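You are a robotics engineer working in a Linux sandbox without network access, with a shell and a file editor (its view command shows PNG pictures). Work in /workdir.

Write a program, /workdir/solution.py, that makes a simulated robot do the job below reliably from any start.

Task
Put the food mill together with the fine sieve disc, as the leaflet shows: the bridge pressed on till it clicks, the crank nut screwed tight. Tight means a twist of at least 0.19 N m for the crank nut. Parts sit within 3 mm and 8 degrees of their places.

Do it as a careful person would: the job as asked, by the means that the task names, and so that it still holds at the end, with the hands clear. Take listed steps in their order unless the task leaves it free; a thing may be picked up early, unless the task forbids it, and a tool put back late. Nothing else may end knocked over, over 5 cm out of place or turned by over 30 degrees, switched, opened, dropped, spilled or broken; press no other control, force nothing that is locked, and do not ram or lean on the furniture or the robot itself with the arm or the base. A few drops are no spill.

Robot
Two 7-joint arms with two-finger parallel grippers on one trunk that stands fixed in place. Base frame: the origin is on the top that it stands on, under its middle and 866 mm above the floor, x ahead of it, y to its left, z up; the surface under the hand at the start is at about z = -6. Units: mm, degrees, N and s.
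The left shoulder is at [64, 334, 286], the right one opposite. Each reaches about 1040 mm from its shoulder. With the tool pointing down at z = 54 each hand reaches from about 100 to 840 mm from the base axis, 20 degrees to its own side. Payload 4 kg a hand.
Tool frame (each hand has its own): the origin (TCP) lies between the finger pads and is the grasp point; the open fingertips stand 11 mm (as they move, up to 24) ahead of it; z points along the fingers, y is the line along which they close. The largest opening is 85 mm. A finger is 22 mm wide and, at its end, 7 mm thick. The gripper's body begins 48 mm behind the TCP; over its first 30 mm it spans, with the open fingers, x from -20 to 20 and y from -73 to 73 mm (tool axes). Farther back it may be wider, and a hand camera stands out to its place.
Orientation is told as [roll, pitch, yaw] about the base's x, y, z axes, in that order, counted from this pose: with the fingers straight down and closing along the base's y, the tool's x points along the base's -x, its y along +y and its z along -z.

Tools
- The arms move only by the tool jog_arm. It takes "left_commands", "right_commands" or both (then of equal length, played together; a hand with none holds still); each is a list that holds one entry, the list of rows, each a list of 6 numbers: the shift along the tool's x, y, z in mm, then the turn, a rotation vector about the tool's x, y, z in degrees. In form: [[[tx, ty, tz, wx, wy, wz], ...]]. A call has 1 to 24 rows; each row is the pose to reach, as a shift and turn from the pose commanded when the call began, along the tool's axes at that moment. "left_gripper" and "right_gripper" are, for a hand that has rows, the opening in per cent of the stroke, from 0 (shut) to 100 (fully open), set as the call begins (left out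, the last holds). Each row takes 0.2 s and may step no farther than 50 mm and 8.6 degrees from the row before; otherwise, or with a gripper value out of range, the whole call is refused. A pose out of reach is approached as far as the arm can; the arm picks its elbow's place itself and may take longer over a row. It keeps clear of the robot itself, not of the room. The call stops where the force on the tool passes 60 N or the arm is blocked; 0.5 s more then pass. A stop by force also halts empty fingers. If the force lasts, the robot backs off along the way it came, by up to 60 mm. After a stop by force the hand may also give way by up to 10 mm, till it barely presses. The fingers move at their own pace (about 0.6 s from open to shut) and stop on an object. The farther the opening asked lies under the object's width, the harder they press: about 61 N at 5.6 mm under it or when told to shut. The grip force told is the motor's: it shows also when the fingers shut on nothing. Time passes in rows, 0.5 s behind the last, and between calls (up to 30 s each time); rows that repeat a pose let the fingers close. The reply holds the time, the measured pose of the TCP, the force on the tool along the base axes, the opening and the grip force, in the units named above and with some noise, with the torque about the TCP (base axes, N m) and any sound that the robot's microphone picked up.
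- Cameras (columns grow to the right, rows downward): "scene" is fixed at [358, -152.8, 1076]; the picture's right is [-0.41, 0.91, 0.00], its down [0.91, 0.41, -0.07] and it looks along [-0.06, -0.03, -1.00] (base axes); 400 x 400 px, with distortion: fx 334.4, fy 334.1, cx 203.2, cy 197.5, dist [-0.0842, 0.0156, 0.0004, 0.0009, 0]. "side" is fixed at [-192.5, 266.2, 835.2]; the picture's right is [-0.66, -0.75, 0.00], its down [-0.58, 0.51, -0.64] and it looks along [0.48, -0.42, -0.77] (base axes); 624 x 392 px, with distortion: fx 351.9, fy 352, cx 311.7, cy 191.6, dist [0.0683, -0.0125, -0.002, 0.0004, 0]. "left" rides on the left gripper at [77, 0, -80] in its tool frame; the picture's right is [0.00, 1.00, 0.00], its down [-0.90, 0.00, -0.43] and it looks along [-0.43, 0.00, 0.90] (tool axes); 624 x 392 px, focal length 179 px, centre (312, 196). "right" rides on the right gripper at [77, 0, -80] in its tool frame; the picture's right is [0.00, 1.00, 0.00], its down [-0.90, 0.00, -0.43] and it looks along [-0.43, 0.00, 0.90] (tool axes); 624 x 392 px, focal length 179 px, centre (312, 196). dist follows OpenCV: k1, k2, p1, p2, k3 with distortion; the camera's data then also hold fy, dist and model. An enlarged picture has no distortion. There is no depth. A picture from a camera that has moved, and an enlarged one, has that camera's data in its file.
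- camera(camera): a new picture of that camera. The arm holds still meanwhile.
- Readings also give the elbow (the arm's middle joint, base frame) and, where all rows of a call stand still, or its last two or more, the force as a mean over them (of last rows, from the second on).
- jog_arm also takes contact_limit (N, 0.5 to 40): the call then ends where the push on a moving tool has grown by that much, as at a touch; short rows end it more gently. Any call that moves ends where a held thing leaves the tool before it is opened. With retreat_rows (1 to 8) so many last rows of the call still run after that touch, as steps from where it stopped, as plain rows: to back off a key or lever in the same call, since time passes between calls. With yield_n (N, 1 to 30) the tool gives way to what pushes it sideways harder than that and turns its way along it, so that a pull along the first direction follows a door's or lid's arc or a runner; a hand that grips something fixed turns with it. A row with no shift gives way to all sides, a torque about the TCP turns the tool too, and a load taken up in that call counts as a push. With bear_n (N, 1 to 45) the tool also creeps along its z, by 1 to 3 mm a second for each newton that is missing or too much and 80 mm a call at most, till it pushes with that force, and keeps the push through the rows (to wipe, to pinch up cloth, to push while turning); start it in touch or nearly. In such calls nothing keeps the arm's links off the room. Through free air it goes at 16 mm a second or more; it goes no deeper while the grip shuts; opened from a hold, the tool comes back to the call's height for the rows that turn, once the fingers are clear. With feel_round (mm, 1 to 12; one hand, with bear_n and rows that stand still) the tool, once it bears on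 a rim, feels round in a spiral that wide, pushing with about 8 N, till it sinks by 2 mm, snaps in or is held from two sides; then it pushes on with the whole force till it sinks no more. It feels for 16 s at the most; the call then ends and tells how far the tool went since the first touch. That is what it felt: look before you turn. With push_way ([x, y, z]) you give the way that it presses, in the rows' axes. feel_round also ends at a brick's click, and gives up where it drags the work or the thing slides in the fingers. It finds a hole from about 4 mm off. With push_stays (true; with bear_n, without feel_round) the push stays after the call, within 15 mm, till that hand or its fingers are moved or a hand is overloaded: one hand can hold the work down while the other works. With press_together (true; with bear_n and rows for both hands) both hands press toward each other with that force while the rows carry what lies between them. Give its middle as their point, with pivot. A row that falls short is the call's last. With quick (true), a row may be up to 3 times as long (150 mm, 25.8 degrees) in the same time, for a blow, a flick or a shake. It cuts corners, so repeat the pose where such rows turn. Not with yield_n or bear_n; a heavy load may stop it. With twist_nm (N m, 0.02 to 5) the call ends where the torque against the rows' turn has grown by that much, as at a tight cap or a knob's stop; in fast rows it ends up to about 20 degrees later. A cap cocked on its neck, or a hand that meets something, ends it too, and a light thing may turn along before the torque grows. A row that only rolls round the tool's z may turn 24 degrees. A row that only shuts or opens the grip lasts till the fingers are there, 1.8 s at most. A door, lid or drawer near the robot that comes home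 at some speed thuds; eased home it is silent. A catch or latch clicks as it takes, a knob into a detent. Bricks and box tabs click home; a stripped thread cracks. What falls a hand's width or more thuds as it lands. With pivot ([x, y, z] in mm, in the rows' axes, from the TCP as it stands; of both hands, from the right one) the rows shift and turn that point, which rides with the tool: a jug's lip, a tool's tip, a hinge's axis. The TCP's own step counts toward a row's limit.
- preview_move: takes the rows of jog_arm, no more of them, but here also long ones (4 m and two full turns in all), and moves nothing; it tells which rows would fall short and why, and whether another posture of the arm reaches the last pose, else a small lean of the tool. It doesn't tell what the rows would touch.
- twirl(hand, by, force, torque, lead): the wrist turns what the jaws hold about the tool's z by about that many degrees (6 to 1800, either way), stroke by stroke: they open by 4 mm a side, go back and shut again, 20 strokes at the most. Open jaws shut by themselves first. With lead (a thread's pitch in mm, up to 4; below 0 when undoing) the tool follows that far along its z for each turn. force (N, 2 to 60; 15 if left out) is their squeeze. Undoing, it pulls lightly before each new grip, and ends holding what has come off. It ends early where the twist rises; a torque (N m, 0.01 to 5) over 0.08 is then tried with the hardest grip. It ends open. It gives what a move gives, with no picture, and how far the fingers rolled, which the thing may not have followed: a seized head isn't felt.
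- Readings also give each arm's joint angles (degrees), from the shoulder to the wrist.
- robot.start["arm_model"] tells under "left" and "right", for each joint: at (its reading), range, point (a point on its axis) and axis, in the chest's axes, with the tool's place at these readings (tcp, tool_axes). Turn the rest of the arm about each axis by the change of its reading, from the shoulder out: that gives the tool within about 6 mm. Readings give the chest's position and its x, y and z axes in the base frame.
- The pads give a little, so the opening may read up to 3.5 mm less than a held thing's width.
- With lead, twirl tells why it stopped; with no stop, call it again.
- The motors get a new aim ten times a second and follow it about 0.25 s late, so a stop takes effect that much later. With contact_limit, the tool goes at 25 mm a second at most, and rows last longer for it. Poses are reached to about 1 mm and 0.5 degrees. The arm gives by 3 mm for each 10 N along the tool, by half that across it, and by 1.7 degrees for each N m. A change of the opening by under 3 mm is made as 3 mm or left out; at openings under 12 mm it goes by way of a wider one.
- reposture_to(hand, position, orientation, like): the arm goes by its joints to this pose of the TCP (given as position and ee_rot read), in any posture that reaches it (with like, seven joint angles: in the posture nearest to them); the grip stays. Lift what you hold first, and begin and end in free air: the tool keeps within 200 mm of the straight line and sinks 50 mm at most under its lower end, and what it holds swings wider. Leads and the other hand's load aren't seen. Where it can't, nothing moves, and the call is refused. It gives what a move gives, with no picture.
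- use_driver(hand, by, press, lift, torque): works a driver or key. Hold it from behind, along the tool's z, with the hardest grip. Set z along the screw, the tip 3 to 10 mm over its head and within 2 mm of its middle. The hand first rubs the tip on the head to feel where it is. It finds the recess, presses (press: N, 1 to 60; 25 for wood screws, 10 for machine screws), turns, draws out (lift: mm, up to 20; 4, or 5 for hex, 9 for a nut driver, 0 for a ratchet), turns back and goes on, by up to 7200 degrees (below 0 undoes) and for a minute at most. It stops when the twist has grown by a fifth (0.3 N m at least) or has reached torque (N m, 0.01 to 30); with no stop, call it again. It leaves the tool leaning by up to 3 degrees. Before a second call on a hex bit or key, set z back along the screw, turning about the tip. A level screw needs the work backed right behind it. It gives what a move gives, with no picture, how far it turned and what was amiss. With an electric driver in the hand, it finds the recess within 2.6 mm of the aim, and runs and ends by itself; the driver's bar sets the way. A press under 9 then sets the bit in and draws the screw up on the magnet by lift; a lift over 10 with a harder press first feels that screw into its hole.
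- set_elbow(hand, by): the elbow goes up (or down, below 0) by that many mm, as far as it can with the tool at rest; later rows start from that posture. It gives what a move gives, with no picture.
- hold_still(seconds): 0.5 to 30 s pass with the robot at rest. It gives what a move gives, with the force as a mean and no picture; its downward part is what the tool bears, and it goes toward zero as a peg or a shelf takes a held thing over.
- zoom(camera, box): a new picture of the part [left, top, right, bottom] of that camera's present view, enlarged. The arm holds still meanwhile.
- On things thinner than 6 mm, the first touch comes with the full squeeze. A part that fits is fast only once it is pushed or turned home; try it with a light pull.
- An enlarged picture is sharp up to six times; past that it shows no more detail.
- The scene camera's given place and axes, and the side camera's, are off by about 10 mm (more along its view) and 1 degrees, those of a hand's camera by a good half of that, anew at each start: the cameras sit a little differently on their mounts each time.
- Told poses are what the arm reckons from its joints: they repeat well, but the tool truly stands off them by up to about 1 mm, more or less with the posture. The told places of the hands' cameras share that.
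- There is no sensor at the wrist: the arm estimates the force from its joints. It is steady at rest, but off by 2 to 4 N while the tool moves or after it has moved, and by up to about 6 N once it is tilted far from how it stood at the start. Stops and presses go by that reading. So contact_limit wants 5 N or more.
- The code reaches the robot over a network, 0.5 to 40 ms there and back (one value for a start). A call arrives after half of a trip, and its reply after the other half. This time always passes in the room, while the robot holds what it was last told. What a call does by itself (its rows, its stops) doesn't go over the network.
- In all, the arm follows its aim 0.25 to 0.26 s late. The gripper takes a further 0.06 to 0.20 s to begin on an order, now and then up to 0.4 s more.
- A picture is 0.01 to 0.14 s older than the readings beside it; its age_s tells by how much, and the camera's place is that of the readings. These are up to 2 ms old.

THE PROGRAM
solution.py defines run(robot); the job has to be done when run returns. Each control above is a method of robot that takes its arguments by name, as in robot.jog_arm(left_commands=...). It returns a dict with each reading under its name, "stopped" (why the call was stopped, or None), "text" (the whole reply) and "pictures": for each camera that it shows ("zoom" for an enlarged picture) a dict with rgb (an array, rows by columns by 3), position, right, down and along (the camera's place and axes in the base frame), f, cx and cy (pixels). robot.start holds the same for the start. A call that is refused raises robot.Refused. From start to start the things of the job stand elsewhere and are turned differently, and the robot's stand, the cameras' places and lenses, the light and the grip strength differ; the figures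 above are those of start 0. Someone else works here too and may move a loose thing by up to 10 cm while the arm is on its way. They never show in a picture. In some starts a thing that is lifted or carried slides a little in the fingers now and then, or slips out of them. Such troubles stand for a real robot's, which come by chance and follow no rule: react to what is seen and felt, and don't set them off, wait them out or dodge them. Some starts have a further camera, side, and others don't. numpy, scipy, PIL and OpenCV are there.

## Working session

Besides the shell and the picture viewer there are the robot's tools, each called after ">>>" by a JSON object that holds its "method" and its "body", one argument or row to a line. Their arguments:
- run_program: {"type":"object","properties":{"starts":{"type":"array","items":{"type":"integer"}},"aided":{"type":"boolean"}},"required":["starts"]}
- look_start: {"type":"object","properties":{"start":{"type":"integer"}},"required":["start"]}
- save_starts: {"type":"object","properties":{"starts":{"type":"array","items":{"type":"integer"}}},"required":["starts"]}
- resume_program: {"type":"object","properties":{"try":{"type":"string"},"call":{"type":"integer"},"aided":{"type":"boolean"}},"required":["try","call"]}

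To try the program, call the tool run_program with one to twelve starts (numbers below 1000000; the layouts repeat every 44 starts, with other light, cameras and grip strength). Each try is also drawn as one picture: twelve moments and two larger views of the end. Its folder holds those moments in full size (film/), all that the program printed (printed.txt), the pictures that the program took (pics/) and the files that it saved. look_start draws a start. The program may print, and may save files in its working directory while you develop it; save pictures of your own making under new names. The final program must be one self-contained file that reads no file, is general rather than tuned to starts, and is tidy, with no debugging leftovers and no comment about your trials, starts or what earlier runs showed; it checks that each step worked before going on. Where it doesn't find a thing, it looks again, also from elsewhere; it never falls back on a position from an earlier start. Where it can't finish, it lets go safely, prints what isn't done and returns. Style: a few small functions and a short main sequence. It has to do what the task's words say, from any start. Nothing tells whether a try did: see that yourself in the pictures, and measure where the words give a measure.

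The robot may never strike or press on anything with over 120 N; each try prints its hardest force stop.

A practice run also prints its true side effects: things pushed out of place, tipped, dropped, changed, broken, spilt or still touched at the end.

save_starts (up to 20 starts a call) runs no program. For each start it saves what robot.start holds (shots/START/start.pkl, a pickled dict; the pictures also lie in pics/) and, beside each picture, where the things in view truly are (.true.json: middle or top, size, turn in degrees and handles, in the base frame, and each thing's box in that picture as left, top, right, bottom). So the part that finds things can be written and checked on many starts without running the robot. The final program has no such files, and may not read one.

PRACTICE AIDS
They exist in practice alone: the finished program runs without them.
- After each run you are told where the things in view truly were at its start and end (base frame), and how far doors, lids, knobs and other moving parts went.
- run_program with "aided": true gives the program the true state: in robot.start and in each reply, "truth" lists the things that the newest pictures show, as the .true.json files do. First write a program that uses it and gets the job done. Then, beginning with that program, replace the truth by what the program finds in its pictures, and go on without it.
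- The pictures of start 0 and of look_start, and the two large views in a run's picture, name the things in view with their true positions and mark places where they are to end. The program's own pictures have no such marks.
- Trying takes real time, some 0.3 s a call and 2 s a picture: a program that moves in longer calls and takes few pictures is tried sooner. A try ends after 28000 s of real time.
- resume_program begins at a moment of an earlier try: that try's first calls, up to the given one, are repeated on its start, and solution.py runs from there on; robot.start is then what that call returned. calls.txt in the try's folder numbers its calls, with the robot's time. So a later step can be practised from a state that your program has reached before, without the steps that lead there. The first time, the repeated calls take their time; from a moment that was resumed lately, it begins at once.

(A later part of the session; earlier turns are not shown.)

```bash
cd /workdir && cat dev/c_vision.py
```

```text
# ---------------------------------------------------------------- seeing

def find_edges(rgb):
    """Edge points to a fraction of a pixel, and the direction across each."""
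    picture = cv2.GaussianBlur(rgb.astype(np.float32), (0, 0), 1.1)
    light = cv2.GaussianBlur(picture.mean(2), (0, 0), 8)[..., None] + 25
    gx, gy = (cv2.Sobel(picture, -1, k, 1 - k) / light for k in (1, 0))
    xx, yy, xy = (gx * gx).sum(2), (gy * gy).sum(2), 2 * (gx * gy).sum(2)
    across, strength = np.arctan2(xy, xx - yy) / 2, 1000 * np.sqrt((xx + yy + np.hypot(xy, xx - yy)) / 2)
    dx, dy, faint = np.cos(across), np.sin(across), np.clip(4 * np.percentile(strength, 10), 80, 130)
    v, u = np.nonzero(cv2.Canny(np.int16(strength * dx), np.int16(strength * dy), faint, 1.8 * faint, L2gradient=True))
    dx, dy = dx[v, u], dy[v, u]
    before, on, after = (map_coordinates(strength, [v + k * dy, u + k * dx], order=1) for k in (-1, 0, 1))
    peak = np.clip((before - after) / (2 * (before - 2 * on + after) - 1e-6), -0.7, 0.7)
    return np.c_[u + peak * dx, v + peak * dy], across[v, u]


class View:
    """A hand camera's picture, with its edges and the hand's pose."""

    def __init__(self, arm, picture):
        self.arm, self.gap, self.rgb = arm, arm.gap, picture['rgb']
        self.focal, self.middle = picture['f'], np.array([picture['cx'], picture['cy']]) - 0.5
        self.tool = told_camera(picture) @ inv(arm.told_mount)
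        self.screens = [(shape, self.tool @ T) for shape, T in [(hand_shape(arm.gap), pose()), *arm.load]]
        self.last = np.array(self.rgb.shape[1::-1]) - 1
        self.edges, self.across = find_edges(self.rgb)
        u, v = np.round(self.edges).astype(int).clip(0, self.last).T
        blank = np.ones((8, *self.rgb.shape[:2]), np.uint8)
        blank[:, v, u] = np.cos(2 * self.across - np.arange(8)[:, None] * np.pi / 4) < 0.8
        self.apart = np.array([cv2.distanceTransform(b, cv2.DIST_L2, 3).clip(0, 60) for b in blank], np.float16)
        self.apart[:, [0, -1]] = self.apart[:, :, [0, -1]] = 20

    @property
    def camera(self):
        return self.tool @ self.arm.mount

    def pixels(self, M, points):
        seen = apply(M, points)
        return seen[..., :2] / np.maximum(seen[..., 2:], 1) * self.focal + self.middle

    def ground(self, u, v, height):
        """The point at that height which a pixel shows."""
        ray = self.camera[:3, :3] @ np.r_[(u, v) - self.middle, self.focal]
        return self.camera[:3, 3] + ray * (height - self.camera[2, 3]) / ray[2]

    def outline(self, shape, T, others=()):
        """The shape's edge samples that show in this picture, their pixels and the direction across each."""
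        M = inv(self.camera) @ T
        shown = shape.visible(inv(M)[:3, 3])
        for other, place in (*others, *self.screens):
            if other is not shape:
                shown = shown[~other.hides(apply(inv(place) @ T, shape.points[shown]), (inv(place) @ self.camera)[:3, 3])]
        points = shape.points[shown]
        spots = self.pixels(M, points)
        du, dv = (self.pixels(M, points + 0.1 * shape.ways[shown]) - spots).T
        inside = self.frames(apply(T, points))
        return points[inside], spots[inside], np.arctan2(du, -dv)[inside]

    def nearness(self, poses, points, across, soft=3.0):
        """For each pose, how close the samples come to edges that run their way (0 to 1)."""
        u, v = np.moveaxis((self.pixels(inv(self.camera) @ poses, points) + 0.5).astype(int), -1, 0)
        apart = self.apart[np.round(across * 8 / np.pi).astype(int) % 8, v.clip(0, self.last[1]), u.clip(0, self.last[0])]
        return (1 / (1 + apart.astype(np.float32) / soft)).sum(-1) / max(len(points), 1)

    def misses(self, spots, across, within):
        """How far across each sample its edge lies, in pixels; infinite where there is none within reach."""
        def key(where, way):
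            return np.c_[where, 1.6 * within * np.cos(2 * way), 1.6 * within * np.sin(2 * way)]
        far, i = cKDTree(key(self.edges, self.across)).query(key(spots, across), distance_upper_bound=within)
        du, dv = (self.edges[i % len(self.edges)] - spots).T
        return np.where(np.isfinite(far), du * np.cos(across) + dv * np.sin(across), np.inf)

    def frames(self, points):
        spots = self.pixels(inv(self.camera), points)
        return ((spots > 2) & (spots < self.last - 2)).all(-1)

    def sample(self, image, points):
        u, v = np.moveaxis(self.pixels(inv(self.camera), points).round().clip(0, self.last).astype(int), -1, 0)
        return image[v, u]


def told_camera(picture):
    axes = np.array([picture['right'], picture['down'], picture['along']]).T
    return pose(picture['position'], Rotation.from_matrix(axes).as_matrix())


def thin(outline, count):
    points, _, across = outline
    keep = np.linspace(0, len(points), min(count, len(points)), endpoint=False).astype(int)
    return points[keep], across[keep]


def best_nudge(rate, spread):
    """The nudge within the spread that rates highest."""
    found = differential_evolution(lambda six: -rate(nudge(six.T)), [(-s, s) for s in spread], maxiter=90, popsize=30,
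                                   strategy='randtobest1bin', tol=0.003, recombination=0.95, seed=0, polish=False,
                                   vectorized=True, updating='deferred')
    return nudge(found.x)


def snap(sights, place, leeway, reaches=(6, 4, 3, 3, 2, 2)):
    """Least squares on the edges. sights: (view, shape, others); place(x, view): the pose; leeway: how free x is."""
    x = np.zeros(len(leeway))
    for within in reaches:
        normal, pull = np.diag(1 / np.square(leeway)), -x / np.square(leeway)
        for view, shape, others in sights:
            points, spots, across = view.outline(shape, place(x, view), others)
            miss = view.misses(spots, across, within)
            weight = min(1, 150 / max(len(miss), 1)) / (1 + (3 * miss / within) ** 2) ** 2
            moved = np.array([inv(view.camera) @ place(x + dx, view) for dx in 1e-3 * np.eye(len(x))])
            slope = ((view.pixels(moved, points) - spots) * np.c_[np.cos(across), np.sin(across)]).sum(-1) / 1e-3
            normal, pull = normal + (slope * weight) @ slope.T, pull + slope @ (weight * miss.clip(-99, 99))
        x = x + np.linalg.solve(normal, pull)
    return x


def match(views, shape, T, others=()):
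    """The share of the shape's outline that lies on edges in the pictures, each of which may be a little off."""
    hits, least = [], 0
    for view in views:
        seen = pose(snap([(view, shape, others)], lambda x, _: pose(x) @ T, [0.3] * 3, (4, 3))) @ T
        slack = max(1.5, 0.45 * view.focal / norm((T - view.camera)[:3, 3]))
        hits += list(abs(view.misses(*view.outline(shape, seen, others)[1:], slack + 1)) < slack)
        least += max(0.4 * len(view.outline(shape, seen)[0]), 40)
    return sum(hits) / max(len(hits), least)


def redness(view):
    r, g, b = np.moveaxis(view.rgb.astype(np.float32), -1, 0)
    return np.clip(4 * (r - 2 * g + np.minimum(b, g)) / (r + 15) - 1, 0, 1)


def blackness(view, places, T=pose(), ranks=(5, 20)):
    """How much darker than its surroundings a nut that is turned like T looks at each place."""
    light = np.log(cv2.GaussianBlur(2.0 * view.rgb.max(2) - view.rgb.min(2), (0, 0), 1) + 20)
    inner, outer = (view.sample(light, places[..., None, :] + circle[1:])
                    for circle in (ring(7, 0, count=20) @ T[:3, :3].T, ring(21, 0, count=20)))
    return np.percentile(outer, ranks, axis=-1).mean(0) - np.percentile(inner, 60, axis=-1)


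def count_holes(view, T, radius):
    """The number of dark dots on a disc, away from its hub."""
    x, y = np.mgrid[-1:1:256j, -1:1:256j]
    grey = view.sample(view.rgb.mean(2), apply(T, radius * np.dstack([x, y, 0 * x]) + 3 * Z))
    dark, band = cv2.GaussianBlur(grey, (0, 0), 7) - cv2.GaussianBlur(grey, (0, 0), 1.2), abs(np.hypot(x, y) - 0.6) < 0.32
    areas = cv2.connectedComponentsWithStats(np.uint8(band & (dark > np.percentile(dark[band], 82))))[2][1:, -1]
    return (areas > 5).sum()


def fit(views, shape, T, spread, others=()):
    """The pose near T at which the shape fits the pictures best, and its match."""
    middle = pose(shape.middle)
    samples = [(view, *thin(view.outline(shape, T, others), 110)) for view in views]
    T = T @ middle @ best_nudge(lambda N: sum(view.nearness(T @ middle @ N @ inv(middle), *sample)
                                              for view, *sample in samples), spread) @ inv(middle)
    T = T @ nudge(snap([(view, shape, others) for view in views], lambda x, _: T @ nudge(x), np.array(spread) / 3))
    return T, match(views, shape, T, others)


def peaks(scores, apart):
    """Where a grid of scores is highest within that many cells, as indices, the highest first."""
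    rows, columns = np.nonzero(scores == cv2.dilate(scores, np.ones((2 * apart + 1,) * 2)))
    return sorted(zip(rows, columns), key=lambda cell: -scores[cell])


def patch(middle, step):
    return middle + np.dstack(np.mgrid[-170:170:step, -170:170:step, :1])


def slide(view, layers, shape, T, shifts):
    """How well the shape's edges and red spots agree with a picture's layers after each shift."""
    points, across = thin(view.outline(shape, T), 50)
    which = np.r_[np.round(across * 8 / np.pi) % 8, [8] * len(shape.reds)].astype(int)
    seen, shifts = apply(inv(view.camera) @ T, np.r_[points, shape.reds]), shifts @ view.camera[:3, :3]
    x, y, z = (np.float32(seen[:, k]) + np.float32(shifts[..., k, None]) for k in range(3))
    u, v = (np.int32(side / z * view.focal + float(view.middle[k] + 0.5)).clip(0, view.last[k]) for k, side in enumerate((x, y)))
    return cv2.dilate(layers[which, v, u].mean(-1), None)


def scan(views, shape, rests, middle):
    """Slides the shape, lying each way, over a patch that the pictures show; gives the likeliest poses first."""
    shifts, found = patch(0, 3), []
    nears = [1 / (1 + (view.apart.astype(np.float32) / (1 + shape.radius / 90)) ** 2) for view in views]
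    layers = [np.array([*(k - 0.75 * cv2.blur(k, (21, 21)) for k in near), redness(view)]) for view, near in zip(views, nears)]
    for rest, yaw in product(rests, range(0, 360, 8)):
        T = pose(middle) @ turn(Z, yaw) @ rest
        scores = cv2.GaussianBlur(sum(slide(*pair, shape, T, shifts) for pair in zip(views, layers)), (3, 3), 0.4)
        found += [(scores[cell], pose(shifts[cell]) @ T) for cell in peaks(scores, 10)[:3]]
    return [T for _, T in sorted(found, key=lambda item: -item[0])]


def black_spots(views, middle):
    """The places in the pictures that may be the nut, and how black each is."""
    grid = patch(middle, 2.5)
    dark = np.median([blackness(view, grid) for view in views], axis=0)
    return [(grid[cell], dark[cell]) for cell in peaks(dark, 7) if dark[cell] > 0.2]


def distinct(poses, count, axes=0):
    """The first few of the poses that differ from each other in place or in the last so many of their axes."""
    kept, weights = [], np.r_[[0] * (3 - axes), [50] * axes, 1]
    for T in poses:
        if len(kept) < count and all(norm((T - other) * weights, axis=0).max() > 25 for other in kept):
            kept.append(T)
    return kept
```

```bash
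cd /workdir && cat dev/d_arm.py
```

```text
# ---------------------------------------------------------------- the arms

JOINT_LIMITS = np.array([175, 126, 175, 145, 175, 117, 175])
UPPER_ARM, FOREARM, WRIST_TO_TCP = 420.8, 314.4, 309.5
COLUMNS = np.array([[0, 0], [60, 330], [60, -330]])
CLEAR_HEIGHT, LOOK_HEIGHT, PARK_HEIGHT, FREE_AHEAD, OPEN = 210, 310, 370, 370, 85
STANCES = np.vstack([turn(Z, way) @ turn(Y, lean) @ YAWS @ DOWN
                     for lean in (0, 15, 30) for way in range(0, 360, 45 if lean else 360)])


def zyz(R):
    return np.degrees([np.arctan2(R[..., 1, 2], R[..., 0, 2]), np.arccos(np.clip(R[..., 2, 2], -1, 1)),
                       np.arctan2(R[..., 2, 1], -R[..., 2, 0])])


def lean_of(tools):
    return angle(tools[..., :3, 2], -Z)


class Arm:
    def __init__(self, robot, side):
        self.robot, self.side, self.outward = robot, side, 1 if side == 'left' else -1
        self.shoulder = np.array([60, 330 * self.outward, 286.0])
        self.signs = np.array([-1, 1, 1, 1, 1, 1, 1] if side == 'left' else [1, 1, -1, 1, -1, 1, -1])
        self.berth = pose((320, 580 * self.outward, PARK_HEIGHT)) @ turn(Z, 180) @ DOWN
        self.other, self.load, self.clicks, self.stays = None, [], 0, False
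        self.note(robot.start)
        self.lens = robot.start['pictures'][side]
        self.mount = self.told_mount = inv(self.tool) @ told_camera(self.lens)

    def note(self, reply):
        position, angles, self.gap, self.force, self.joints = (
            np.array(reply[f'{self.side}_{name}'])[()]
            for name in ('position', 'ee_rot', 'grip_width', 'contact_force', 'joint angles'))
        self.tool = pose(position, Rotation.from_euler('xyz', angles, degrees=True).as_matrix()) @ DOWN
        self.clicks += len(re.findall('heard.*(?:snap|click)', reply['text']))
        self.reply = reply
        if self.load and (self.gap < 0.5 or 'left the tool' in (reply['stopped'] or '')):
            self.load = []
            raise Trouble('it slipped out of the fingers')
        return reply['stopped']

    def jog(self, rows, gap=None, **how):
        how[self.side + '_commands'] = [np.array(rows, float).tolist()]
        if gap is not None:
            how[self.side + '_gripper'] = float(np.clip(100 * gap / OPEN, 0, 100))
        return self.note(self.robot.jog_arm(**how))

    def grip(self, gap):
        if abs(gap - self.gap) > 1:
            self.jog(np.zeros((3, 6)), gap)

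    def shut_on(self, width):
        self.grip(width + 3)
        self.grip(0)
        if abs(self.gap - width) > 3:
            raise Trouble('the fingers missed it')

    def move(self, T, step=30, **how):
        """Goes straight to a pose; tells why it stopped, if it did."""
        six = as_six(inv(self.tool) @ T)
        count = min(23, int(max(norm(six[:3]) / step, norm(six[3:]) / 8)) + 1)
        return self.jog([six * min(k / count, 1) for k in range(1, count + 2)], **how)

    def is_at(self, T, within=4):
        return norm(as_six(inv(self.tool) @ T)) < within

    def posture(self, tools):
        """For each tool pose, joint angles with the elbow up, and how awkward they are (infinite: out of reach)."""
        wrist = (tools[:, :3, 3] - WRIST_TO_TCP * tools[:, :3, 2] - self.shoulder)[:, None]
        reach, aside = norm(wrist, axis=-1, keepdims=True), unit(np.cross(Z, wrist))
        along = np.clip((UPPER_ARM ** 2 - FOREARM ** 2 + reach ** 2) / (2 * reach), 0, UPPER_ARM - 1)
        swivel = np.radians(np.arange(-45, 46, 5))[:, None]
        elbow = along * unit(wrist) + np.sqrt(UPPER_ARM ** 2 - along ** 2) * (
            np.cos(swivel) * np.cross(unit(wrist), aside) + np.sin(swivel) * aside)
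        hinge = unit(np.cross(elbow, wrist))
        upper, fore = (np.stack([np.cross(hinge, z), hinge, z], -1) for z in (unit(elbow), unit(wrist - elbow)))
        hand = np.swapaxes(fore, -1, -2) @ (tools @ turn(Z, 180))[:, None, :3, :3]
        joints = np.stack([*zyz(upper), angle(elbow, wrist - elbow), *zyz(hand)], -1) * self.signs
        spare = JOINT_LIMITS - abs(joints)
        cost = (swivel[:, 0] / 0.6) ** 2 + 6 * ((1 - spare / [40, 20, 40, 8, 40, 20, 40]).clip(0) ** 2).sum(-1)
        cost += 6 * (1 - joints[..., 5] / 20).clip(0) ** 2
        cost[(spare < [10, 5, 10, 3, 10, 4, 12]).any(-1) | (joints[..., 3] < 25) | (reach[..., 0] < 200)] = np.inf
        hand = apply(tools, np.array([[0, 0, -100], [55, 0, -130], [40, 0, -300]]))
        cost[(norm(hand[:, :, None, :2] - COLUMNS, axis=-1) < 105).any((1, 2))] = np.inf
        across = (-self.outward * tools[:, 1, 3] / 200).clip(0) ** 3
        far = (hand[..., 0].max(1) - FREE_AHEAD - 100).clip(0) / 40
        return joints[np.arange(len(tools)), cost.argmin(1)], cost.min(1) + across + far ** 2

    def reposture(self, T):
        angles = Rotation.from_matrix((T @ DOWN)[:3, :3]).as_euler('xyz', degrees=True)
        self.note(self.robot.reposture_to(hand=self.side, position=T[:3, 3].tolist(), orientation=angles.tolist(),
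                                          like=self.posture(T[None])[0][0].tolist()))

    def polar(self, T):
        """A tool pose as bearing, distance and height from the shoulder, the lean, and the roll from outward."""
        x, y, z = T[:3, 3] - self.shoulder
        bearing, lean = np.degrees(np.arctan2(y, x)), swing(-Z, T[:3, 2])
        return np.r_[bearing, np.hypot(x, y), z, as_six(lean)[3:], heading(turn(Z, -bearing) @ inv(lean) @ T)]

    def route(self, T):
        """Steps that swing round the shoulder to a pose, so that the wrist need not roll through its stop."""
        here, there = self.polar(self.tool), self.polar(T)
        change = there - here
        count = int(max(norm(change[:3] * (max(here[1], there[1]) / 57, 1, 1)) / 40,
                        (norm(change[3:6]) + abs(change[0] + change[6])) / 8)) + 1
        steps = np.array([pose(self.shoulder + turn(Z, bearing)[:3, :3] @ (distance, 0, height))
                          @ nudge(np.r_[0, 0, 0, lean]) @ turn(Z, bearing + roll + 180) @ DOWN
                          for bearing, distance, height, *lean, roll in np.linspace(here, there, count + 1)[1:]])
        steps[:, 0, 3] = steps[:, 0, 3].clip(max=max(self.tool[0, 3], T[0, 3], FREE_AHEAD))
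        return steps

    def sweep(self, T):
        for _ in range(5):
            steps = self.route(T)
            if self.jog([as_six(inv(self.tool) @ step) for step in steps[:21]]) or len(steps) <= 21:
                return

    def rise(self, height=CLEAR_HEIGHT):
        if self.tool[2, 3] < height - 5:
            self.move(raised(self.tool, height), step=20)

    def travel(self, T):
        """Rises clear of the things, crosses over and comes down to a pose; the other arm makes way first."""
        if T is not self.berth and not self.other.stays:
            self.other.park()
        self.rise()
        above = raised(T, CLEAR_HEIGHT)
        if np.isinf(self.posture(self.route(above))[1][2:]).any():
            self.sweep(self.berth)
        self.sweep(above)
        if not self.is_at(above) or abs(self.joints[0]) > 130:
            self.sweep(self.berth)
            self.reposture(self.berth)
            self.sweep(above)
        if self.move(T) or not self.is_at(T):
            raise Trouble(f'the {self.side} hand did not get to its place')

    def park(self):
        if not self.is_at(self.berth):
            self.travel(self.berth)

    def photo(self, points, margin=10):
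        """An enlarged picture that takes in the points, with a margin in mm."""
        seen, size = apply(inv(self.tool @ self.mount), points), np.array(self.lens['rgb'].shape[1::-1])
        low, high = ((seen[:, :2] + m) / seen[:, 2:].clip(1) * self.lens['f'] + size / 2 for m in (-margin, margin))
        low, high = low.min(0).clip(0, size), high.max(0).clip(0, size)
        half = size / 2 * max(*(high - low) / size, 1 / 6)
        middle = np.clip((low + high) / 2, half, size - half)
        frame = [int(round(k)) for k in (*middle - half, *middle + half)]
        return View(self, self.robot.zoom(camera=self.side, box=frame)['pictures']['zoom'])

    def stances(self, point):
        """Poses from which the camera looks down on the point, and how awkward each is."""
        point = np.minimum(point, (FREE_AHEAD + 70, np.inf, np.inf))
        tools = raised(pose(point) @ STANCES @ pose((point[2] - LOOK_HEIGHT) * Z), LOOK_HEIGHT)
        joints, cost = self.posture(tools)
        beyond = ((tools @ self.mount)[:, 0, 3] - point[0] - 60).clip(0)
        return tools, cost + (lean_of(tools) / 15) ** 2 + abs(joints - self.joints)[:, 6] / 150 + beyond / 20

    def look(self, points, count=1):
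        """Pictures of the points from above, each from another side."""
        (tools, cost), views = self.stances((points.min(0) + points.max(0)) / 2), []
        if np.isinf(cost.min()):
            raise Trouble('no posture gives that view')
        eyes = (tools @ self.mount)[:, :3, 3]
        for _ in range(count):
            self.travel(tools[cost.argmin()])
            if not self.load:
                self.grip(OPEN)
            views.append(self.photo(points, 15))
            cost += 12 * (1 - norm(eyes - eyes[cost.argmin()], axis=1) / 230).clip(0)
        return views
```

```bash
cd /workdir && cat dev/e_scene.py
```

```text
# ---------------------------------------------------------------- finding the parts

Part = namedtuple('Part', 'title round seat entry ups grips')
Grip = namedtuple('Grip', 'point width depth turns')  # depth: how far the fingertips reach past the point
VANE_GRIPS = [Grip(turn(Z, way)[:3, :3] @ (42, 0, z), 2, 10, turn(Z, way) @ turn(X, 90 + slope) @ YAWS[::12])
              for way, z, slope in ((45, -7.8, 7), (105, -0.9, 11), (165, 8.4, 13))]
PARTS = {  # seat: its height over the rim; entry: how far it slides to the seat; ups: the ways up that it may lie
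    'pan': Part('pan', False, 0, 0, [Z], []),
    'disc': Part('fine sieve disc', True, -72, 20, [Z, X + Z], [Grip((0, 0, 10), 22, 5, YAWS)]),
    'paddle': Part('paddle', False, -56, 16, [Z, (3, 1, 9), (-3, 9, -1), (-7, -5, -5), (0, -9, -5), (7, -5, -5)],
                   [Grip((0, 0, 44), 15, 12, YAWS), *VANE_GRIPS]),
    'bridge': Part('bridge', False, 0, 30, [Z], [Grip((x, 0, 3), 26, 8, YAWS[::12]) for x in (0, 55, -55)]),
    'crank': Part('crank', False, 9.5, 20, [Z, Y, -Y, (4, 0, -9)],
                  [Grip((0, 0, 6), 24, 5, YAWS[::12]), Grip((64, 0, 31), 22, 10, YAWS)]),
    'nut': Part('crank nut', True, 26.8, 4, [], [Grip((0, 0, 8), 27, 5.5, YAWS)])}
BOARD, PAN_HEIGHT = 12, 100.3
PLACES = np.array([(x, y, 0) for y in (440, 220, 0, -220, -440) for x in (180, 380)])
EVERY_WAY = [np.array(way) for way in product((0, 1, -1), repeat=3)][1:]


class Scene:
    """The two arms, the mill's size, where its parts were last seen and which of them are fitted."""

    def __init__(self, robot):
        self.robot = robot
        self.arms = self.left, self.right = Arm(robot, 'left'), Arm(robot, 'right')
        self.left.other, self.right.other = self.right, self.left
        self.at, self.fitted, self.survey, self.focus = {}, [], [], np.array([350.0, 0, 0])
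        self.scale, self.table, self.views, self.blocked, self.past_snug = 0.96, 0, [], [], 0
        self.shapes = mill_shapes(self.scale)

    def mill(self, without=None):
        return [(self.shapes[name], self.at[name]) for name in self.fitted if name != without]

    def record(self, name, T):
        """Notes a part's pose; what is fitted goes with the pan."""
        if name == 'pan':
            self.at.update({other: T @ inv(self.at['pan']) @ self.at[other] for other in self.fitted})
        self.at[name] = T

    def look(self, points, count=1):
        arm = min(self.arms, key=lambda a: a.stances(points.mean(0))[1].min() + 20 * len(a.load) + 2 * a.is_at(a.berth))
        return arm.look(points, count)

    def look_over(self, place, count=1):
        return self.look(ring(170, 0) + (*place[:2], 0), count)

    def rating(self, name, views, T):
        """The match of a part at a pose, or 0 if it lacks the part's holes or colour."""
        shape = self.shapes[name]
        if name == 'disc':
            likely = max(count_holes(view, T, shape.radius) for view in views) > 130
        elif name == 'nut':
            likely = max(blackness(view, T[:3] @ (*shape.middle, 1), T, [35]) for view in views) > 0.45
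        else:
            likely = name == 'paddle' or max(view.sample(redness(view), apply(T, shape.reds)).mean() for view in views) > 0.4
        return likely * match(views, shape, T, self.mill(name))

    def sightings(self, name, views, place, height=BOARD):
        """Likely poses of a part in pictures of a place, lying at about that height over the table, and their ratings."""
        part, shape, middle = PARTS[name], self.shapes[name], np.r_[place[:2], self.table + height + 13 * (name == 'pan')]
        if name == 'nut':
            return [(0.6 + min(dark, 0.7) / 3, pose(spot - shape.middle)) for spot, dark in black_spots(views, middle)]
        poses = distinct(scan(views, shape, shape.rests(np.array(part.ups)), middle), 15 * len(views) - 11, 2 - part.round)
        poses = [fit(views, shape, T, leeway(name, 8, 15, 12), self.mill(name))[0] for T in poses]
        return [(self.rating(name, views, T) * views[0].frames(apply(T, shape.points)).mean() ** 0.5, T) for T in poses]

    def likeliest(self, sightings, count=4):
        ranked = sorted(sightings, key=lambda item: norm(item[1][:2, 3] - self.focus[:2]) / 4000 - item[0])
        return distinct([T for score, T in ranked if score > 0.5 and 0 < T[0, 3] < 600], count)

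    def guesses(self, name):
        """Where a part may be: where it was last seen, then in new pictures from several sides, from the last trouble out."""
        if name in self.at:
            yield self.at[name]
        else:
            yield from self.likeliest([found for shot in zip(self.survey, PLACES) for found in self.sightings(name, *shot)])
        for place in [self.focus, *sorted(PLACES, key=lambda place: norm(place - self.focus))]:
            views = self.look_over(place, 3)
            by_mill = self.fitted and norm((place - self.at['pan'][:3, 3])[:2]) < 160
            for height in (BOARD / 2, PAN_HEIGHT * 0.3, PAN_HEIGHT)[:3 if by_mill else 1]:
                yield from self.likeliest(self.sightings(name, views, place, height), 3)

    def best_fit(self, views, name, T):
        """The pose of a part near T; the nut, which shows little from afar, is tried every way up."""
        shape, middle = self.shapes[name], pose(self.shapes[name].middle)
        for aside, degrees in ((12, 22), (4, 22), (3, 6)):
            ups = EVERY_WAY if name == 'nut' and degrees > 20 else [Z]
            T, _ = max((fit(views, shape, T @ middle @ swing(Z, up) @ inv(middle), leeway(name, aside, aside + 2, degrees),
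                            self.mill(name)) for up in ups), key=lambda found: found[1])
        return T

    def measure(self, name, guess):
        """Looks at a guessed pose from several sides and notes the true one; tells whether the part is there."""
        views = self.look(apply(guess, self.shapes[name].corners), 3 if name == 'nut' else 2)
        T = self.best_fit(views, name, guess)
        if self.rating(name, views, T) < 0.55:
            return False
        self.record(name, T @ turn(Z, 90 - zyz(T)[2]) if PARTS[name].round else T)
        self.views = views
        return True

    def find(self, name):
        if not any(self.measure(name, guess) for guess in self.guesses(name)):
            raise Trouble(f'the {PARTS[name].title} is nowhere to be seen')

    def still_there(self, arm, name):
        """Refines a part's pose by one picture from where the hand is; tells whether it has stayed about there."""
        shape = self.shapes[name]
        view = arm.photo(apply(self.at[name], shape.corners[shape.corners[:, 1] > -85]), 8)
        T, score = fit([view], shape, self.at[name], [5, 5, 0.3, 0.1, 0.1, 4], self.mill(name))
        if score > 0.5:
            self.record(name, T)
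        return score > 0.5

    def calibrate(self, arm, fingers, guess):
        """Fits the camera's mount, the pan's pose and the mill's size at once; tells whether it is the pan."""
        pan = self.shapes['pan']
        views = arm.look(apply(guess, pan.corners), 3)
        T, _ = fit(views, pan, guess, leeway('pan', 12, 20, 6))

        def place(x, view):
            thing = pose() if view in fingers else inv(view.tool) @ T @ nudge(x[6:12]) @ enlarged(1 + x[12] / 100)
            return view.tool @ nudge(x[:6]) @ thing
        x = snap([(view, hand_shape(view.gap), ()) for view in fingers] + [(view, pan, ()) for view in views], place,
                 [5, 5, 5, 1, 1, 1, 5, 5, 5, 0.03, 0.03, 2, 3], (12, 12, 8, 8, 6, 6, 4, 4, 3, 3, 2, 2))
        if np.mean([match([view], pan, place(x, view)) for view in views]) < 0.6:
            return False
        arm.mount, self.scale = inv(nudge(x[:6])) @ arm.mount, self.scale * (1 + x[12] / 100)
        self.shapes, self.at['pan'], self.fitted = mill_shapes(self.scale), T @ nudge(x[6:12]), ['pan']
        self.table = self.at['pan'][2, 3] - PAN_HEIGHT * self.scale
        return True


def leeway(name, aside, up, degrees):
    tip = 0.05 if name == 'pan' else degrees
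    return [aside, aside, up, tip, tip, degrees]


def sight_fingers(arm):
    """Takes the arm out of the way and corrects its camera's mount by pictures of its own fingers."""
    drawn_in = arm.shoulder + 300 * unit((arm.tool[:3, 3] - arm.shoulder) * (1, 1, 0))
    arm.move(raised(pose(drawn_in, arm.tool[:3, :3]), PARK_HEIGHT))
    arm.reposture(arm.berth)
    views = []
    for gap in (10, 50, OPEN):
        arm.grip(gap)
        views.append(arm.photo(apply(arm.tool, hand_shape(arm.gap).points), 14))
    samples = [(view, *thin(view.outline(hand_shape(view.gap), view.tool), 150)) for view in views]
    arm.mount = inv(best_nudge(lambda N: sum(view.nearness(view.tool @ N, *sample) for view, *sample in samples),
                               [16, 16, 16, 2, 2, 2])) @ arm.mount
    return views


def get_bearings(scene):
    fingers = [sight_fingers(arm) for arm in scene.arms]
    scene.survey = [scene.look_over(place) for place in PLACES]
    for guess in scene.guesses('pan'):
        if scene.calibrate(scene.right, fingers[1], guess) and scene.calibrate(scene.left, fingers[0], scene.at['pan']):
            return
    raise Trouble('the pan is nowhere to be seen')
```

```bash
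cd /workdir && cat dev/f_task.py
```

```text
# ---------------------------------------------------------------- handling the parts

Plan = namedtuple('Plan', 'arm grip width goal to_seat')
SHORT_GRIPS = ((0, 0), (0, 2), (0, 4), (0, 7), (5, 2), (-5, 2))  # how far a grip may be off centre and short of its depth


def upright(place, degrees):
    return pose(place) @ turn(Z, degrees)


def at_knob(scene, degrees):
    """The left hand's pose round the knob of a crank with that heading; it comes from the side, camera down."""
    knob = upright(scene.at['pan'][:3, 3], degrees) @ pose(np.multiply((66, 0, 38), scene.scale))
    return knob @ turn(Y, 65) @ DOWN @ turn(Z, 180) @ pose(-12 * Z)


def crank_heading(scene):
    """Where the crank should point for the left hand to hold it: as nearly to the left as that arm finds easy."""
    return min(range(45, 91, 5), key=lambda degrees: effort(scene.left, at_knob(scene, degrees)[None], 90, 90)[0] - degrees / 30)


def seats(scene, name):
    """The poses in which a part sits right, going by the parts that are fitted."""
    pan, s = scene.at['pan'], scene.scale
    axis = scene.at['paddle'] @ pose(76 * s * Z) if 'bridge' in scene.fitted else pan
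    place = (*axis[:2, 3], pan[2, 3] + PARTS[name].seat * s)
    if name == 'paddle':
        return upright(place, crank_heading(scene) - 90)[None]
    if name == 'crank':
        return upright(place, heading(scene.at['paddle']) + 90)[None]
    return upright(place, heading(pan)) @ YAWS[::12 if name == 'bridge' else 3]


def is_seated(scene, name, T, within=2.5):
    errors = np.array([as_six(inv(seat) @ T) for seat in seats(scene, name)])
    square = name not in ('bridge', 'crank') or abs(errors[:, 5]).min() < 10
    return square and norm(errors[0, :3]) < within and angle(T[:3, 2], Z) < 8


def free_spot(scene, name):
    """A plain patch of the table near a part, to set it down on."""
    shape, here = scene.shapes[name], scene.focus.clip((280, -400, 0), (360, 400, 0))
    view, = scene.look_over(here)
    spots = np.mgrid[-80:81:8, -120:121:8, :1].reshape(3, -1).T + here + (scene.table + BOARD / 2) * Z
    room = view.sample(view.apart.min(0), spots).clip(max=shape.radius + 15) * view.frames(spots)
    crowded = norm((spots - scene.at['pan'][:3, 3])[:, :2], axis=1) < 160 + shape.radius
    return spots[(room - 0.1 * norm((spots - here)[:, :2], axis=1) - 100 * crowded).argmax()]


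def grips(scene, name):
    """The tool's poses in a part's frame that grip it from above, the widths there and how much each is disliked."""
    s, found = scene.scale, []
    for grip, pitch, (aside, less) in product(PARTS[name].grips, np.arange(0, 360, 7.5), SHORT_GRIPS):
        reach = pose((aside, 0, max(grip.depth - less, 1.5) - fingertip(grip.width * s)))
        holds = pose(np.multiply(grip.point, s)) @ grip.turns @ turn(Y, pitch) @ DOWN @ reach
        dislike = (abs(aside) + less) / 2 + norm(grip.point[:2]) / 6
        found += [(hold, grip.width * s, dislike) for hold in holds[lean_of(scene.at[name] @ holds) < 58]]
    return found


def has_room(tool, gap, floor, things):
    """Whether the hand stays off the things, the top under it and whatever lies low round about."""
    hand = hand_shape(round(gap))
    corners = apply(tool, hand.corners)
    return (corners[:, 2] - floor > np.where(hand.corners[:, 2] > -85, 0.5, 40)).all() and all(
        hand.distance(apply(inv(tool) @ T, np.r_[shape.points[::3], shape.corners[::3]])).min() > 1
        and shape.distance(apply(inv(T), corners)).min() > 1 for shape, T in things)


def clutter(views, tools, widths):
    """How unlike in colour the patches are that the open fingers come down on."""
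    patches = np.array([apply(tool, box(11, (-half - 14, -half - 4, half + 4, half + 14), [20]))
                        for tool, half in zip(tools, widths / 2)])
    colours = [view.sample(cv2.blur(view.rgb, (5, 5)), patches) + 10.0 for view in views]
    return np.mean([unit(colour).std(1).sum(-1) for colour in colours], axis=0)


def effort(arm, tools, ease, most):
    """How awkward each pose and the way down to it are; infinite if the tool leans by more than the most."""
    return (arm.posture(tools)[1] + arm.posture(raised(tools @ pose(-70 * Z), CLEAR_HEIGHT))[1] / 2
            + np.where(lean_of(tools) < most, (lean_of(tools) / ease) ** 2, np.inf))


def plan(scene, name, goals, to_seat):
    """The easiest arm and grip that take a part to one of the goals, if there is any."""
    T, shape, found = scene.at[name], scene.shapes[name], grips(scene, name)
    floor = min(apply(T, shape.corners)[:, 2].min(), scene.table + BOARD)
    if not found:
        return None
    holds, widths, dislike = map(np.array, zip(*found))
    takes, puts = T @ holds, (goals[:, None] @ holds).reshape(-1, 4, 4)
    dislike = dislike + 15 * clutter(scene.views, takes, widths) * (name == 'nut')
    dislike = dislike + sum(8 * (takes[:, :3, 1] @ way) ** 8 for way in scene.blocked)
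    cost = np.array([dislike + effort(arm, takes, 30, 58)
                     + effort(arm, puts, *((12, 33) if to_seat else (30, 58))).reshape(len(goals), -1) for arm in scene.arms])
    can_take = lru_cache(None)(lambda k: all(has_room(takes[k], widths[k] + more, floor, [(shape, T), *scene.mill()])
                                             for more in (4, 14)))
    for a, g, k in zip(*np.unravel_index(cost.argsort(None)[:np.isfinite(cost).sum()], cost.shape)):
        if can_take(k) and has_room(goals[g] @ holds[k], widths[k] + 8, scene.table + BOARD / 2, scene.mill()):
            return Plan(scene.arms[a], holds[k], widths[k], goals[g], to_seat)


def choose(scene, name):
    """A plan to the part's seat; failing that, one that sets it down upright, or else with its top toward an arm."""
    best = plan(scene, name, seats(scene, name), True)
    if best:
        return best
    spots = pose(free_spot(scene, name)) @ YAWS
    for tilt in (0, 20, 90, 112, 135):
        rests = scene.shapes[name].rests([turn(X, way * tilt)[:3, 2] for way in (1, -1)])
        best = best or plan(scene, name, np.vstack([spots[::3 if tilt < 90 else 12] @ rest for rest in rests]), False)
    if not best:
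        raise Trouble('no hand can take it as it lies')
    return best


def check_load(arm):
    """Sees how the held part sits in the fingers now."""
    (shape, held), = arm.load
    view = arm.photo(apply(arm.tool @ held, shape.corners), 8)
    fits = [fit([view], shape, view.tool @ held, [k] * 6) for k in (4, 12)]
    T, score = fits[int(fits[1][1] > fits[0][1] + 0.08)]
    if score < 0.4:
        raise Trouble('it does not sit right in the fingers')
    arm.load = [(shape, inv(view.tool) @ T)]


def lift(arm, idle):
    """Lifts the load a little; if that takes more than its weight, it is stuck and is twisted free first."""
    start, held = arm.tool, arm.load[0][1]
    for _ in range(4):
        for height in (10, 20, 30):
            arm.move(pose(height * Z) @ start, step=4)
            if idle - arm.force[2] > 5.5:
                break
        else:
            return
        for degrees in (0, 20, -20, 0):
            arm.move(start @ held @ turn(Z, degrees) @ inv(held), step=4)
    let_go(arm)
    raise Trouble('it is stuck')


def pick(scene, name, plan):
    arm = plan.arm
    arm.clicks = arm.other.clicks = 0
    arm.grip(plan.width + 14)
    arm.travel(scene.at[name] @ plan.grip @ pose(-70 * Z))
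    if not scene.still_there(arm, name):
        raise Trouble('it has been moved')
    target, idle = scene.at[name] @ plan.grip, arm.force[2]
    arm.move(target, step=5, contact_limit=8)
    if not arm.is_at(target, 2.5):
        scene.blocked.append(target[:3, 1])
        raise Trouble('something is in the way of the fingers')
    arm.shut_on(plan.width)
    arm.load = [(scene.shapes[name], inv(plan.grip))]
    lift(arm, idle)
    check_load(arm)
    if norm((inv(arm.load[0][1]) - plan.grip)[:3, 3]) > 6:
        arm.move(target, step=5, contact_limit=6)
        let_go(arm)
        raise Trouble('it slides in the fingers')


def let_go(arm):
    arm.load, arm.stays = [], False
    arm.grip(min(arm.gap + 9, OPEN))
    if arm.tool[2, 3] < CLEAR_HEIGHT:
        arm.move(arm.tool @ pose(-60 * Z), step=10)


def carrying(arm, goal, height):
    """The tool's pose that holds the load at a height over its goal."""
    return pose(height * Z) @ goal @ inv(arm.load[0][1])


def set_down(scene, name, arm, goal):
    arm.travel(carrying(arm, goal, 40))
    arm.move(carrying(arm, goal, -15), step=3, contact_limit=6)
    scene.at[name] = arm.tool @ arm.load[0][1]
    let_go(arm)


def lower(arm, goal, entry):
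    """Lowers the load into its seat, feeling for the way in if it lands on an edge; tells how high it stays."""
    for height in sorted({entry + 3, min(entry + 3, 14)}, reverse=True):
        for _ in range(3):
            if arm.is_at(carrying(arm, goal, height), 0.6) or arm.move(carrying(arm, goal, height), 3, contact_limit=6):
                break
    arm.move(carrying(arm, goal, -3), step=1.5, contact_limit=6)
    for _ in range(3):
        high = (arm.tool - carrying(arm, goal, 0))[2, 3]
        if high < 2.5:
            break
        arm.jog(np.zeros((4, 6)), bear_n=8, feel_round=3, push_way=(-arm.tool[2, :3]).tolist())
    return high


def hover(scene, arm, hold):
    """Goes high over a pose that is given in the pan's frame, and follows the pan if it has been moved."""
    arm.travel(raised(scene.at['pan'] @ hold, CLEAR_HEIGHT))
    if not scene.still_there(arm, 'pan'):
        scene.focus = scene.at['pan'][:3, 3]
        scene.find('pan')
        arm.travel(raised(scene.at['pan'] @ hold, CLEAR_HEIGHT))


def insert(scene, name, plan):
    arm, seat, entry = plan.arm, inv(scene.at['pan']) @ plan.goal, PARTS[name].entry * scene.scale
    hover(scene, arm, carrying(arm, seat, 0))
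    for _ in range(4):
        check_load(arm)
        arm.move(carrying(arm, scene.at['pan'] @ seat, entry + 12), step=10, contact_limit=10)
        check_load(arm)
        scene.still_there(arm, 'pan')
        scene.at[name] = scene.at['pan'] @ seat
        if abs(lower(arm, scene.at[name], entry)) < 2.5:
            return let_go(arm)
        arm.move(carrying(arm, scene.at['pan'] @ seat, entry + 12), step=5)
    raise Trouble('it does not go into its seat')


def review(scene, name):
    """Looks at the mill from two sides and checks that the part is where it should be; paddle and crank may have turned."""
    views = scene.look(apply(scene.at['pan'], lathe((95, 0), (50, -72))), 2)
    for part in ['pan'] + ['paddle'] * (name == 'bridge') + ['crank'] * (name == 'nut') + [name]:
        others = scene.mill(part) + [(scene.shapes[name], scene.at[name])]
        for yaw in YAWS if part in ('paddle', 'crank') else YAWS[:1]:
            T, score = fit(views, scene.shapes[part], scene.at[part] @ yaw, leeway(part, 4, 1.5, 1 if part == 'disc' else 8), others)
            if score > 0.5:
                scene.record(part, T)
                break
        else:
            scene.focus = scene.at['pan'][:3, 3]
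            scene.find('pan')
            raise Trouble(f'the {PARTS[part].title} is not where it should be')


def clear_hands(scene):
    """Sets down what a hand still holds, opens the fingers and lifts the hands off the work."""
    for arm in sorted(scene.arms, key=lambda a: -len(a.load)):
        if arm.load:
            name, = (name for name, shape in scene.shapes.items() if shape is arm.load[0][0])
            spot = upright(free_spot(scene, name), heading(arm.tool @ arm.load[0][1]))
            goals = spot @ YAWS @ scene.shapes[name].rests([Z])[0]
            set_down(scene, name, arm, goals[arm.posture(carrying(arm, goals, 0))[1].argmin()])
        elif arm.tool[2, 3] < LOOK_HEIGHT - 10:
            scene.focus = arm.tool[:3, 3]
            let_go(arm)
        arm.rise()
```

```bash
cd /workdir && cat dev/g_main.py; cat dev/mk.sh dev/build.sh dev/tr.sh dev/res.py tmp/drop.py
```

```text
# ---------------------------------------------------------------- the steps of the job

SNUG, TIGHT = 0.08, 0.35  # N m; tight has a margin for rubbing over the 0.19 that is asked
THREAD_PITCH = 1.0
STROKE = 135  # the wrist rolls this far to either side


def put_on(scene, name):
    for _ in range(3):
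        scene.find(name)
        scene.focus = scene.at[name][:3, 3]
        if is_seated(scene, name, scene.at[name]):
            break
        plan = choose(scene, name)
        pick(scene, name, plan)
        if plan.to_seat:
            insert(scene, name, plan)
            break
        set_down(scene, name, plan.arm, plan.goal)
    else:
        raise Trouble('it cannot be turned the right way up')
    review(scene, name)
    scene.fitted.append(name)
    scene.blocked = []


def press_bridge(scene):
    """Presses on both red pads, harder each time, till the bridge clicks."""
    if any(arm.clicks for arm in scene.arms):
        return
    holds = YAWS[6::12] @ pose((fingertip(OPEN) + 3) * Z) @ DOWN
    arm, hold = min(product(scene.arms, holds),
                    key=lambda way: way[0].posture(scene.at['pan'] @ way[1][None])[1][0] + way[0].is_at(way[0].berth))
    arm.grip(OPEN)
    hover(scene, arm, hold)
    arm.move(scene.at['pan'] @ pose(20 * Z) @ hold, step=5, contact_limit=8)
    if not arm.move(scene.at['pan'] @ hold, step=2, contact_limit=6):
        raise Trouble('the fingers did not meet the bridge')
    for force in (15, 25, 35, 45):
        arm.jog(np.zeros((10, 6)), bear_n=force, yield_n=2)
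        if arm.clicks:
            break
    else:
        arm.jog([(0, 0, 5, 0, 0, 0)] * 5)
    let_go(arm)
    if not arm.clicks:
        raise Trouble('the bridge did not click')


def cage_knob(scene):
    """Sets the left fingers loosely round the crank's knob, from the side; gives the force that they read idle."""
    arm, width, hold = scene.left, 22 * scene.scale, at_knob(scene, heading(scene.at['crank']))
    arm.grip(width + 20)
    arm.travel(hold @ pose(-50 * Z))
    if arm.move(hold, step=5, contact_limit=10):
        raise Trouble('something is in the way of the fingers')
    arm.shut_on(width)
    arm.grip(arm.gap + 3.5)
    arm.stays = True
    return np.array(scene.robot.hold_still(seconds=1)['left_mean force'])


def twist_on_knob(scene, idle):
    """The twist on the nut in N m, from the force with which the knob leans on the left fingers."""
    lever = 0.064 * scene.scale * scene.at['crank'][:3, 0]
    return np.cross(scene.right.reply['left_contact_force'] - idle, lever)[2]


def over_nut(scene, wrist):
    """The right hand's pose round the nut, its fingertips clear of the crank, with the wrist at that roll."""
    place = np.r_[scene.at['nut'][:2, 3], scene.at['pan'][2, 3] + 21 * scene.scale + 4.5 + fingertip(26)]
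    x, y, _ = place - scene.right.shoulder
    return upright(place, np.degrees(np.arctan2(y, x)) + wrist + 180) @ DOWN


def grip_nut(scene, wrist):
    arm, width = scene.right, 27 * scene.scale
    arm.grip(width + 12)
    if norm((arm.tool - over_nut(scene, wrist))[:3, 3]) > 10:
        arm.travel(pose(50 * Z) @ over_nut(scene, wrist))
        if not scene.still_there(arm, 'nut'):
            raise Trouble('the nut is not where it was')
    else:
        arm.sweep(over_nut(scene, wrist))
    if not arm.is_at(over_nut(scene, wrist), 1) and arm.move(over_nut(scene, wrist), step=4, contact_limit=8):
        raise Trouble('something is in the way of the fingers')
    arm.shut_on(width)


def roll(arm, degrees):
    """Rolls the hand clockwise, following the thread."""
    angles = np.linspace(0, degrees, int(abs(degrees) / 8) + 2)[1:]
    arm.jog([(0, 0, THREAD_PITCH * a / 360, 0, 0, a) for a in angles])


def stroke(scene, idle):
    """Turns the nut with a fresh grip, in small steps once it is snug; tells after how many degrees it was tight."""
    arm, turned = scene.right, 0
    wrist = arm.polar(arm.tool)[6]
    wrist = wrist if scene.past_snug and abs(wrist) < STROKE - 30 else STROKE
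    grip_nut(scene, wrist)
    while turned < wrist + STROKE:
        step = 6 if scene.past_snug else 30
        roll(arm, step)
        turned, twist = turned + step, twist_on_knob(scene, idle)
        if twist > SNUG:
            scene.past_snug += step
        elif turned > 60:
            scene.past_snug = max(scene.past_snug - step, 0)
        if twist > TIGHT:
            roll(arm, -8)
            return turned
    return np.inf


def point_crank(scene, degrees, within):
    """Turns the crank to a heading by the nut, which takes it along."""
    for _ in range(4):
        miss = heading(turn(Z, -degrees) @ scene.at['crank'])
        if abs(miss) < within:
            return
        grip_nut(scene, miss / 2)
        roll(scene.right, miss)
        let_go(scene.right)
        for name in ('paddle', 'crank'):
            scene.at[name] = scene.at[name] @ turn(Z, -miss)
        review(scene, 'nut')
    raise Trouble('the crank does not follow')


def tighten_nut(scene):
    """Holds the crank and turns the nut well past snug, till two fresh grips in a row find it tight at once."""
    review(scene, 'nut')
    point_crank(scene, crank_heading(scene), 12)
    idle, strokes = cage_knob(scene), [np.inf]
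    while sum(strokes[-2:]) > 42 or scene.past_snug < 180:
        if len(strokes) > 30:
            raise Trouble('the nut does not get tight')
        strokes.append(stroke(scene, idle))
    let_go(scene.right)
    let_go(scene.left)
    scene.left.park()
    scene.at['nut'] = pose((*scene.at['nut'][:2, 3], scene.at['pan'][2, 3] + 21 * scene.scale))
    scene.at['crank'] = upright(scene.at['crank'][:3, 3], heading(scene.at['crank']))
    review(scene, 'nut')


STEPS = [('find the pan', get_bearings),
         ('put in the fine sieve disc', partial(put_on, name='disc')),
         ('put in the paddle', partial(put_on, name='paddle')),
         ('put on the bridge', partial(put_on, name='bridge')),
         ('press the bridge till it clicks', press_bridge),
         ('put on the crank', partial(put_on, name='crank')),
         ('put on the crank nut', partial(put_on, name='nut')),
         ('screw the crank nut tight', tighten_nut),
         ('turn the crank away from the handle', lambda scene: point_crank(scene, heading(scene.at['pan']) + 90, 5))]


def attempt(scene, title, step, tries=12):
    """Tries a step till it works, freeing the hands after each trouble; tells whether it did."""
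    for _ in range(tries):
        try:
            step(scene)
            return True
        except (Trouble, scene.robot.Refused) as trouble:
            print(f'{title}: {trouble}')
            with suppress(Trouble, scene.robot.Refused):
                clear_hands(scene)
    return False


def run(robot):
    scene, to_do = Scene(robot), list(STEPS)
    while to_do and attempt(scene, *to_do[0]):
        del to_do[0]
    attempt(scene, 'take the hands away', lambda scene: [arm.park() for arm in scene.arms])
    print('Not done: ' + '; '.join(title for title, _ in to_do) if to_do else 'The food mill is put together.')
#!/bin/bash
# traced build: mk.sh [main file]
cd /workdir; cat dev/a_base.py dev/b_shapes.py dev/c_vision.py dev/d_arm.py dev/e_scene.py dev/f_task.py "${@:-dev/g_main.py}" dev/dbg.py dev/dbg2.py > solution.py; python3 -m pyflakes solution.py 2>/dev/null | grep -i "undefined"; python3 -c "import ast;ast.parse(open('solution.py').read())"
#!/bin/bash
cd /workdir; cat dev/a_base.py dev/b_shapes.py dev/c_vision.py dev/d_arm.py dev/e_scene.py dev/f_task.py dev/g_main.py > solution.py; python3 -c "import ast;ast.parse(open('solution.py').read())"; wc solution.py
#!/bin/bash
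# short trace of runs
for r in "$@"; do echo "== $r"; grep -a "TROUBLE\|REPOST\|>>>\|STEP.*False\|measure.*False\|plan.*False (\|cpu\|Not done\|The food\|DROP\|UNDO${X:+\\|$X}" /workdir/runs/$r/trace.txt | grep -v "joints allow\|for the test" | sed "s/\['.*'\]//; s/np.int64//g; s/array//; s/  */ /g" | cut -c1-${W:-130}; done
#!/usr/bin/env python3
"""res.py RUN CALL STEP : build a solution.py that resumes at STEPS[STEP] with the state saved in that run"""
import sys,pickle,subprocess
run,call,step=sys.argv[1],int(sys.argv[2]),int(sys.argv[3])
f=open(f'/workdir/runs/{run}/views.pkl','rb');M={};last=None
try:
    while True:
        d=pickle.load(f)
        if d['no']>call: break
        M[d['side']]=d['mount'].tolist();last=d
except EOFError: pass
fitted=['pan','disc','paddle','bridge',None,'crank','nut'][:step];fitted=[n for n in fitted if n]
code=f'''
def run(robot):
    st=robot.hold_still(seconds=0.5); st['pictures']={{}}
    for k in ('left','right'): st['pictures'].update(robot.camera(camera=k)['pictures'])
    robot.start=st; LAST['calls']+={call}
    scene=Scene(robot);M={M}
    for a in scene.arms: a.mount=np.array(M[a.side])
    scene.scale={last['scale']};scene.shapes=mill_shapes(scene.scale);scene.fitted={fitted}
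    scene.at={{k:np.array(v) for k,v in { {k:v.tolist() for k,v in last['at'].items()} }.items()}}
    scene.table=scene.at['pan'][2,3]-100.3*scene.scale
    scene.focus=min(scene.arms,key=lambda a:a.tool[2,3]).tool[:3,3]; clear_hands(scene)
    for t,s in STEPS[{step}:{sys.argv[4] if len(sys.argv)>4 else ''}]:
        if not attempt(scene,t,s,6): print('FAILED',t);return
    print('END')
'''
open('/workdir/tmp/resmain.py','w').write(code)
subprocess.run('bash /workdir/dev/mk.sh dev/g_main.py tmp/resmain.py',shell=True)
DROPS=dict(disc=1,paddle=3,bridge=2,crank=3,nut=3); RNG=np.random.default_rng(); _insert=insert
def insert(scene,name,plan):
    if not DROPS[name]: return _insert(scene,name,plan)
    DROPS[name]-=1; arm=plan.arm; far=RNG.random()<.3
    arm.move(raised(arm.tool,210 if far else RNG.uniform(120,200)),step=20)
    d=(scene.at['pan']-arm.tool)[:3,3]*(1,1,0)
    arm.move(pose(d*RNG.uniform(.1,.45) if far else np.r_[RNG.normal(0,6,2),0])@arm.tool)
    print('DROP: ',name,arm.tool[:3,3]); arm.load=[]; arm.grip(arm.gap+4); raise Trouble('dropped for the test')
attempt.__defaults__=(7,)
```

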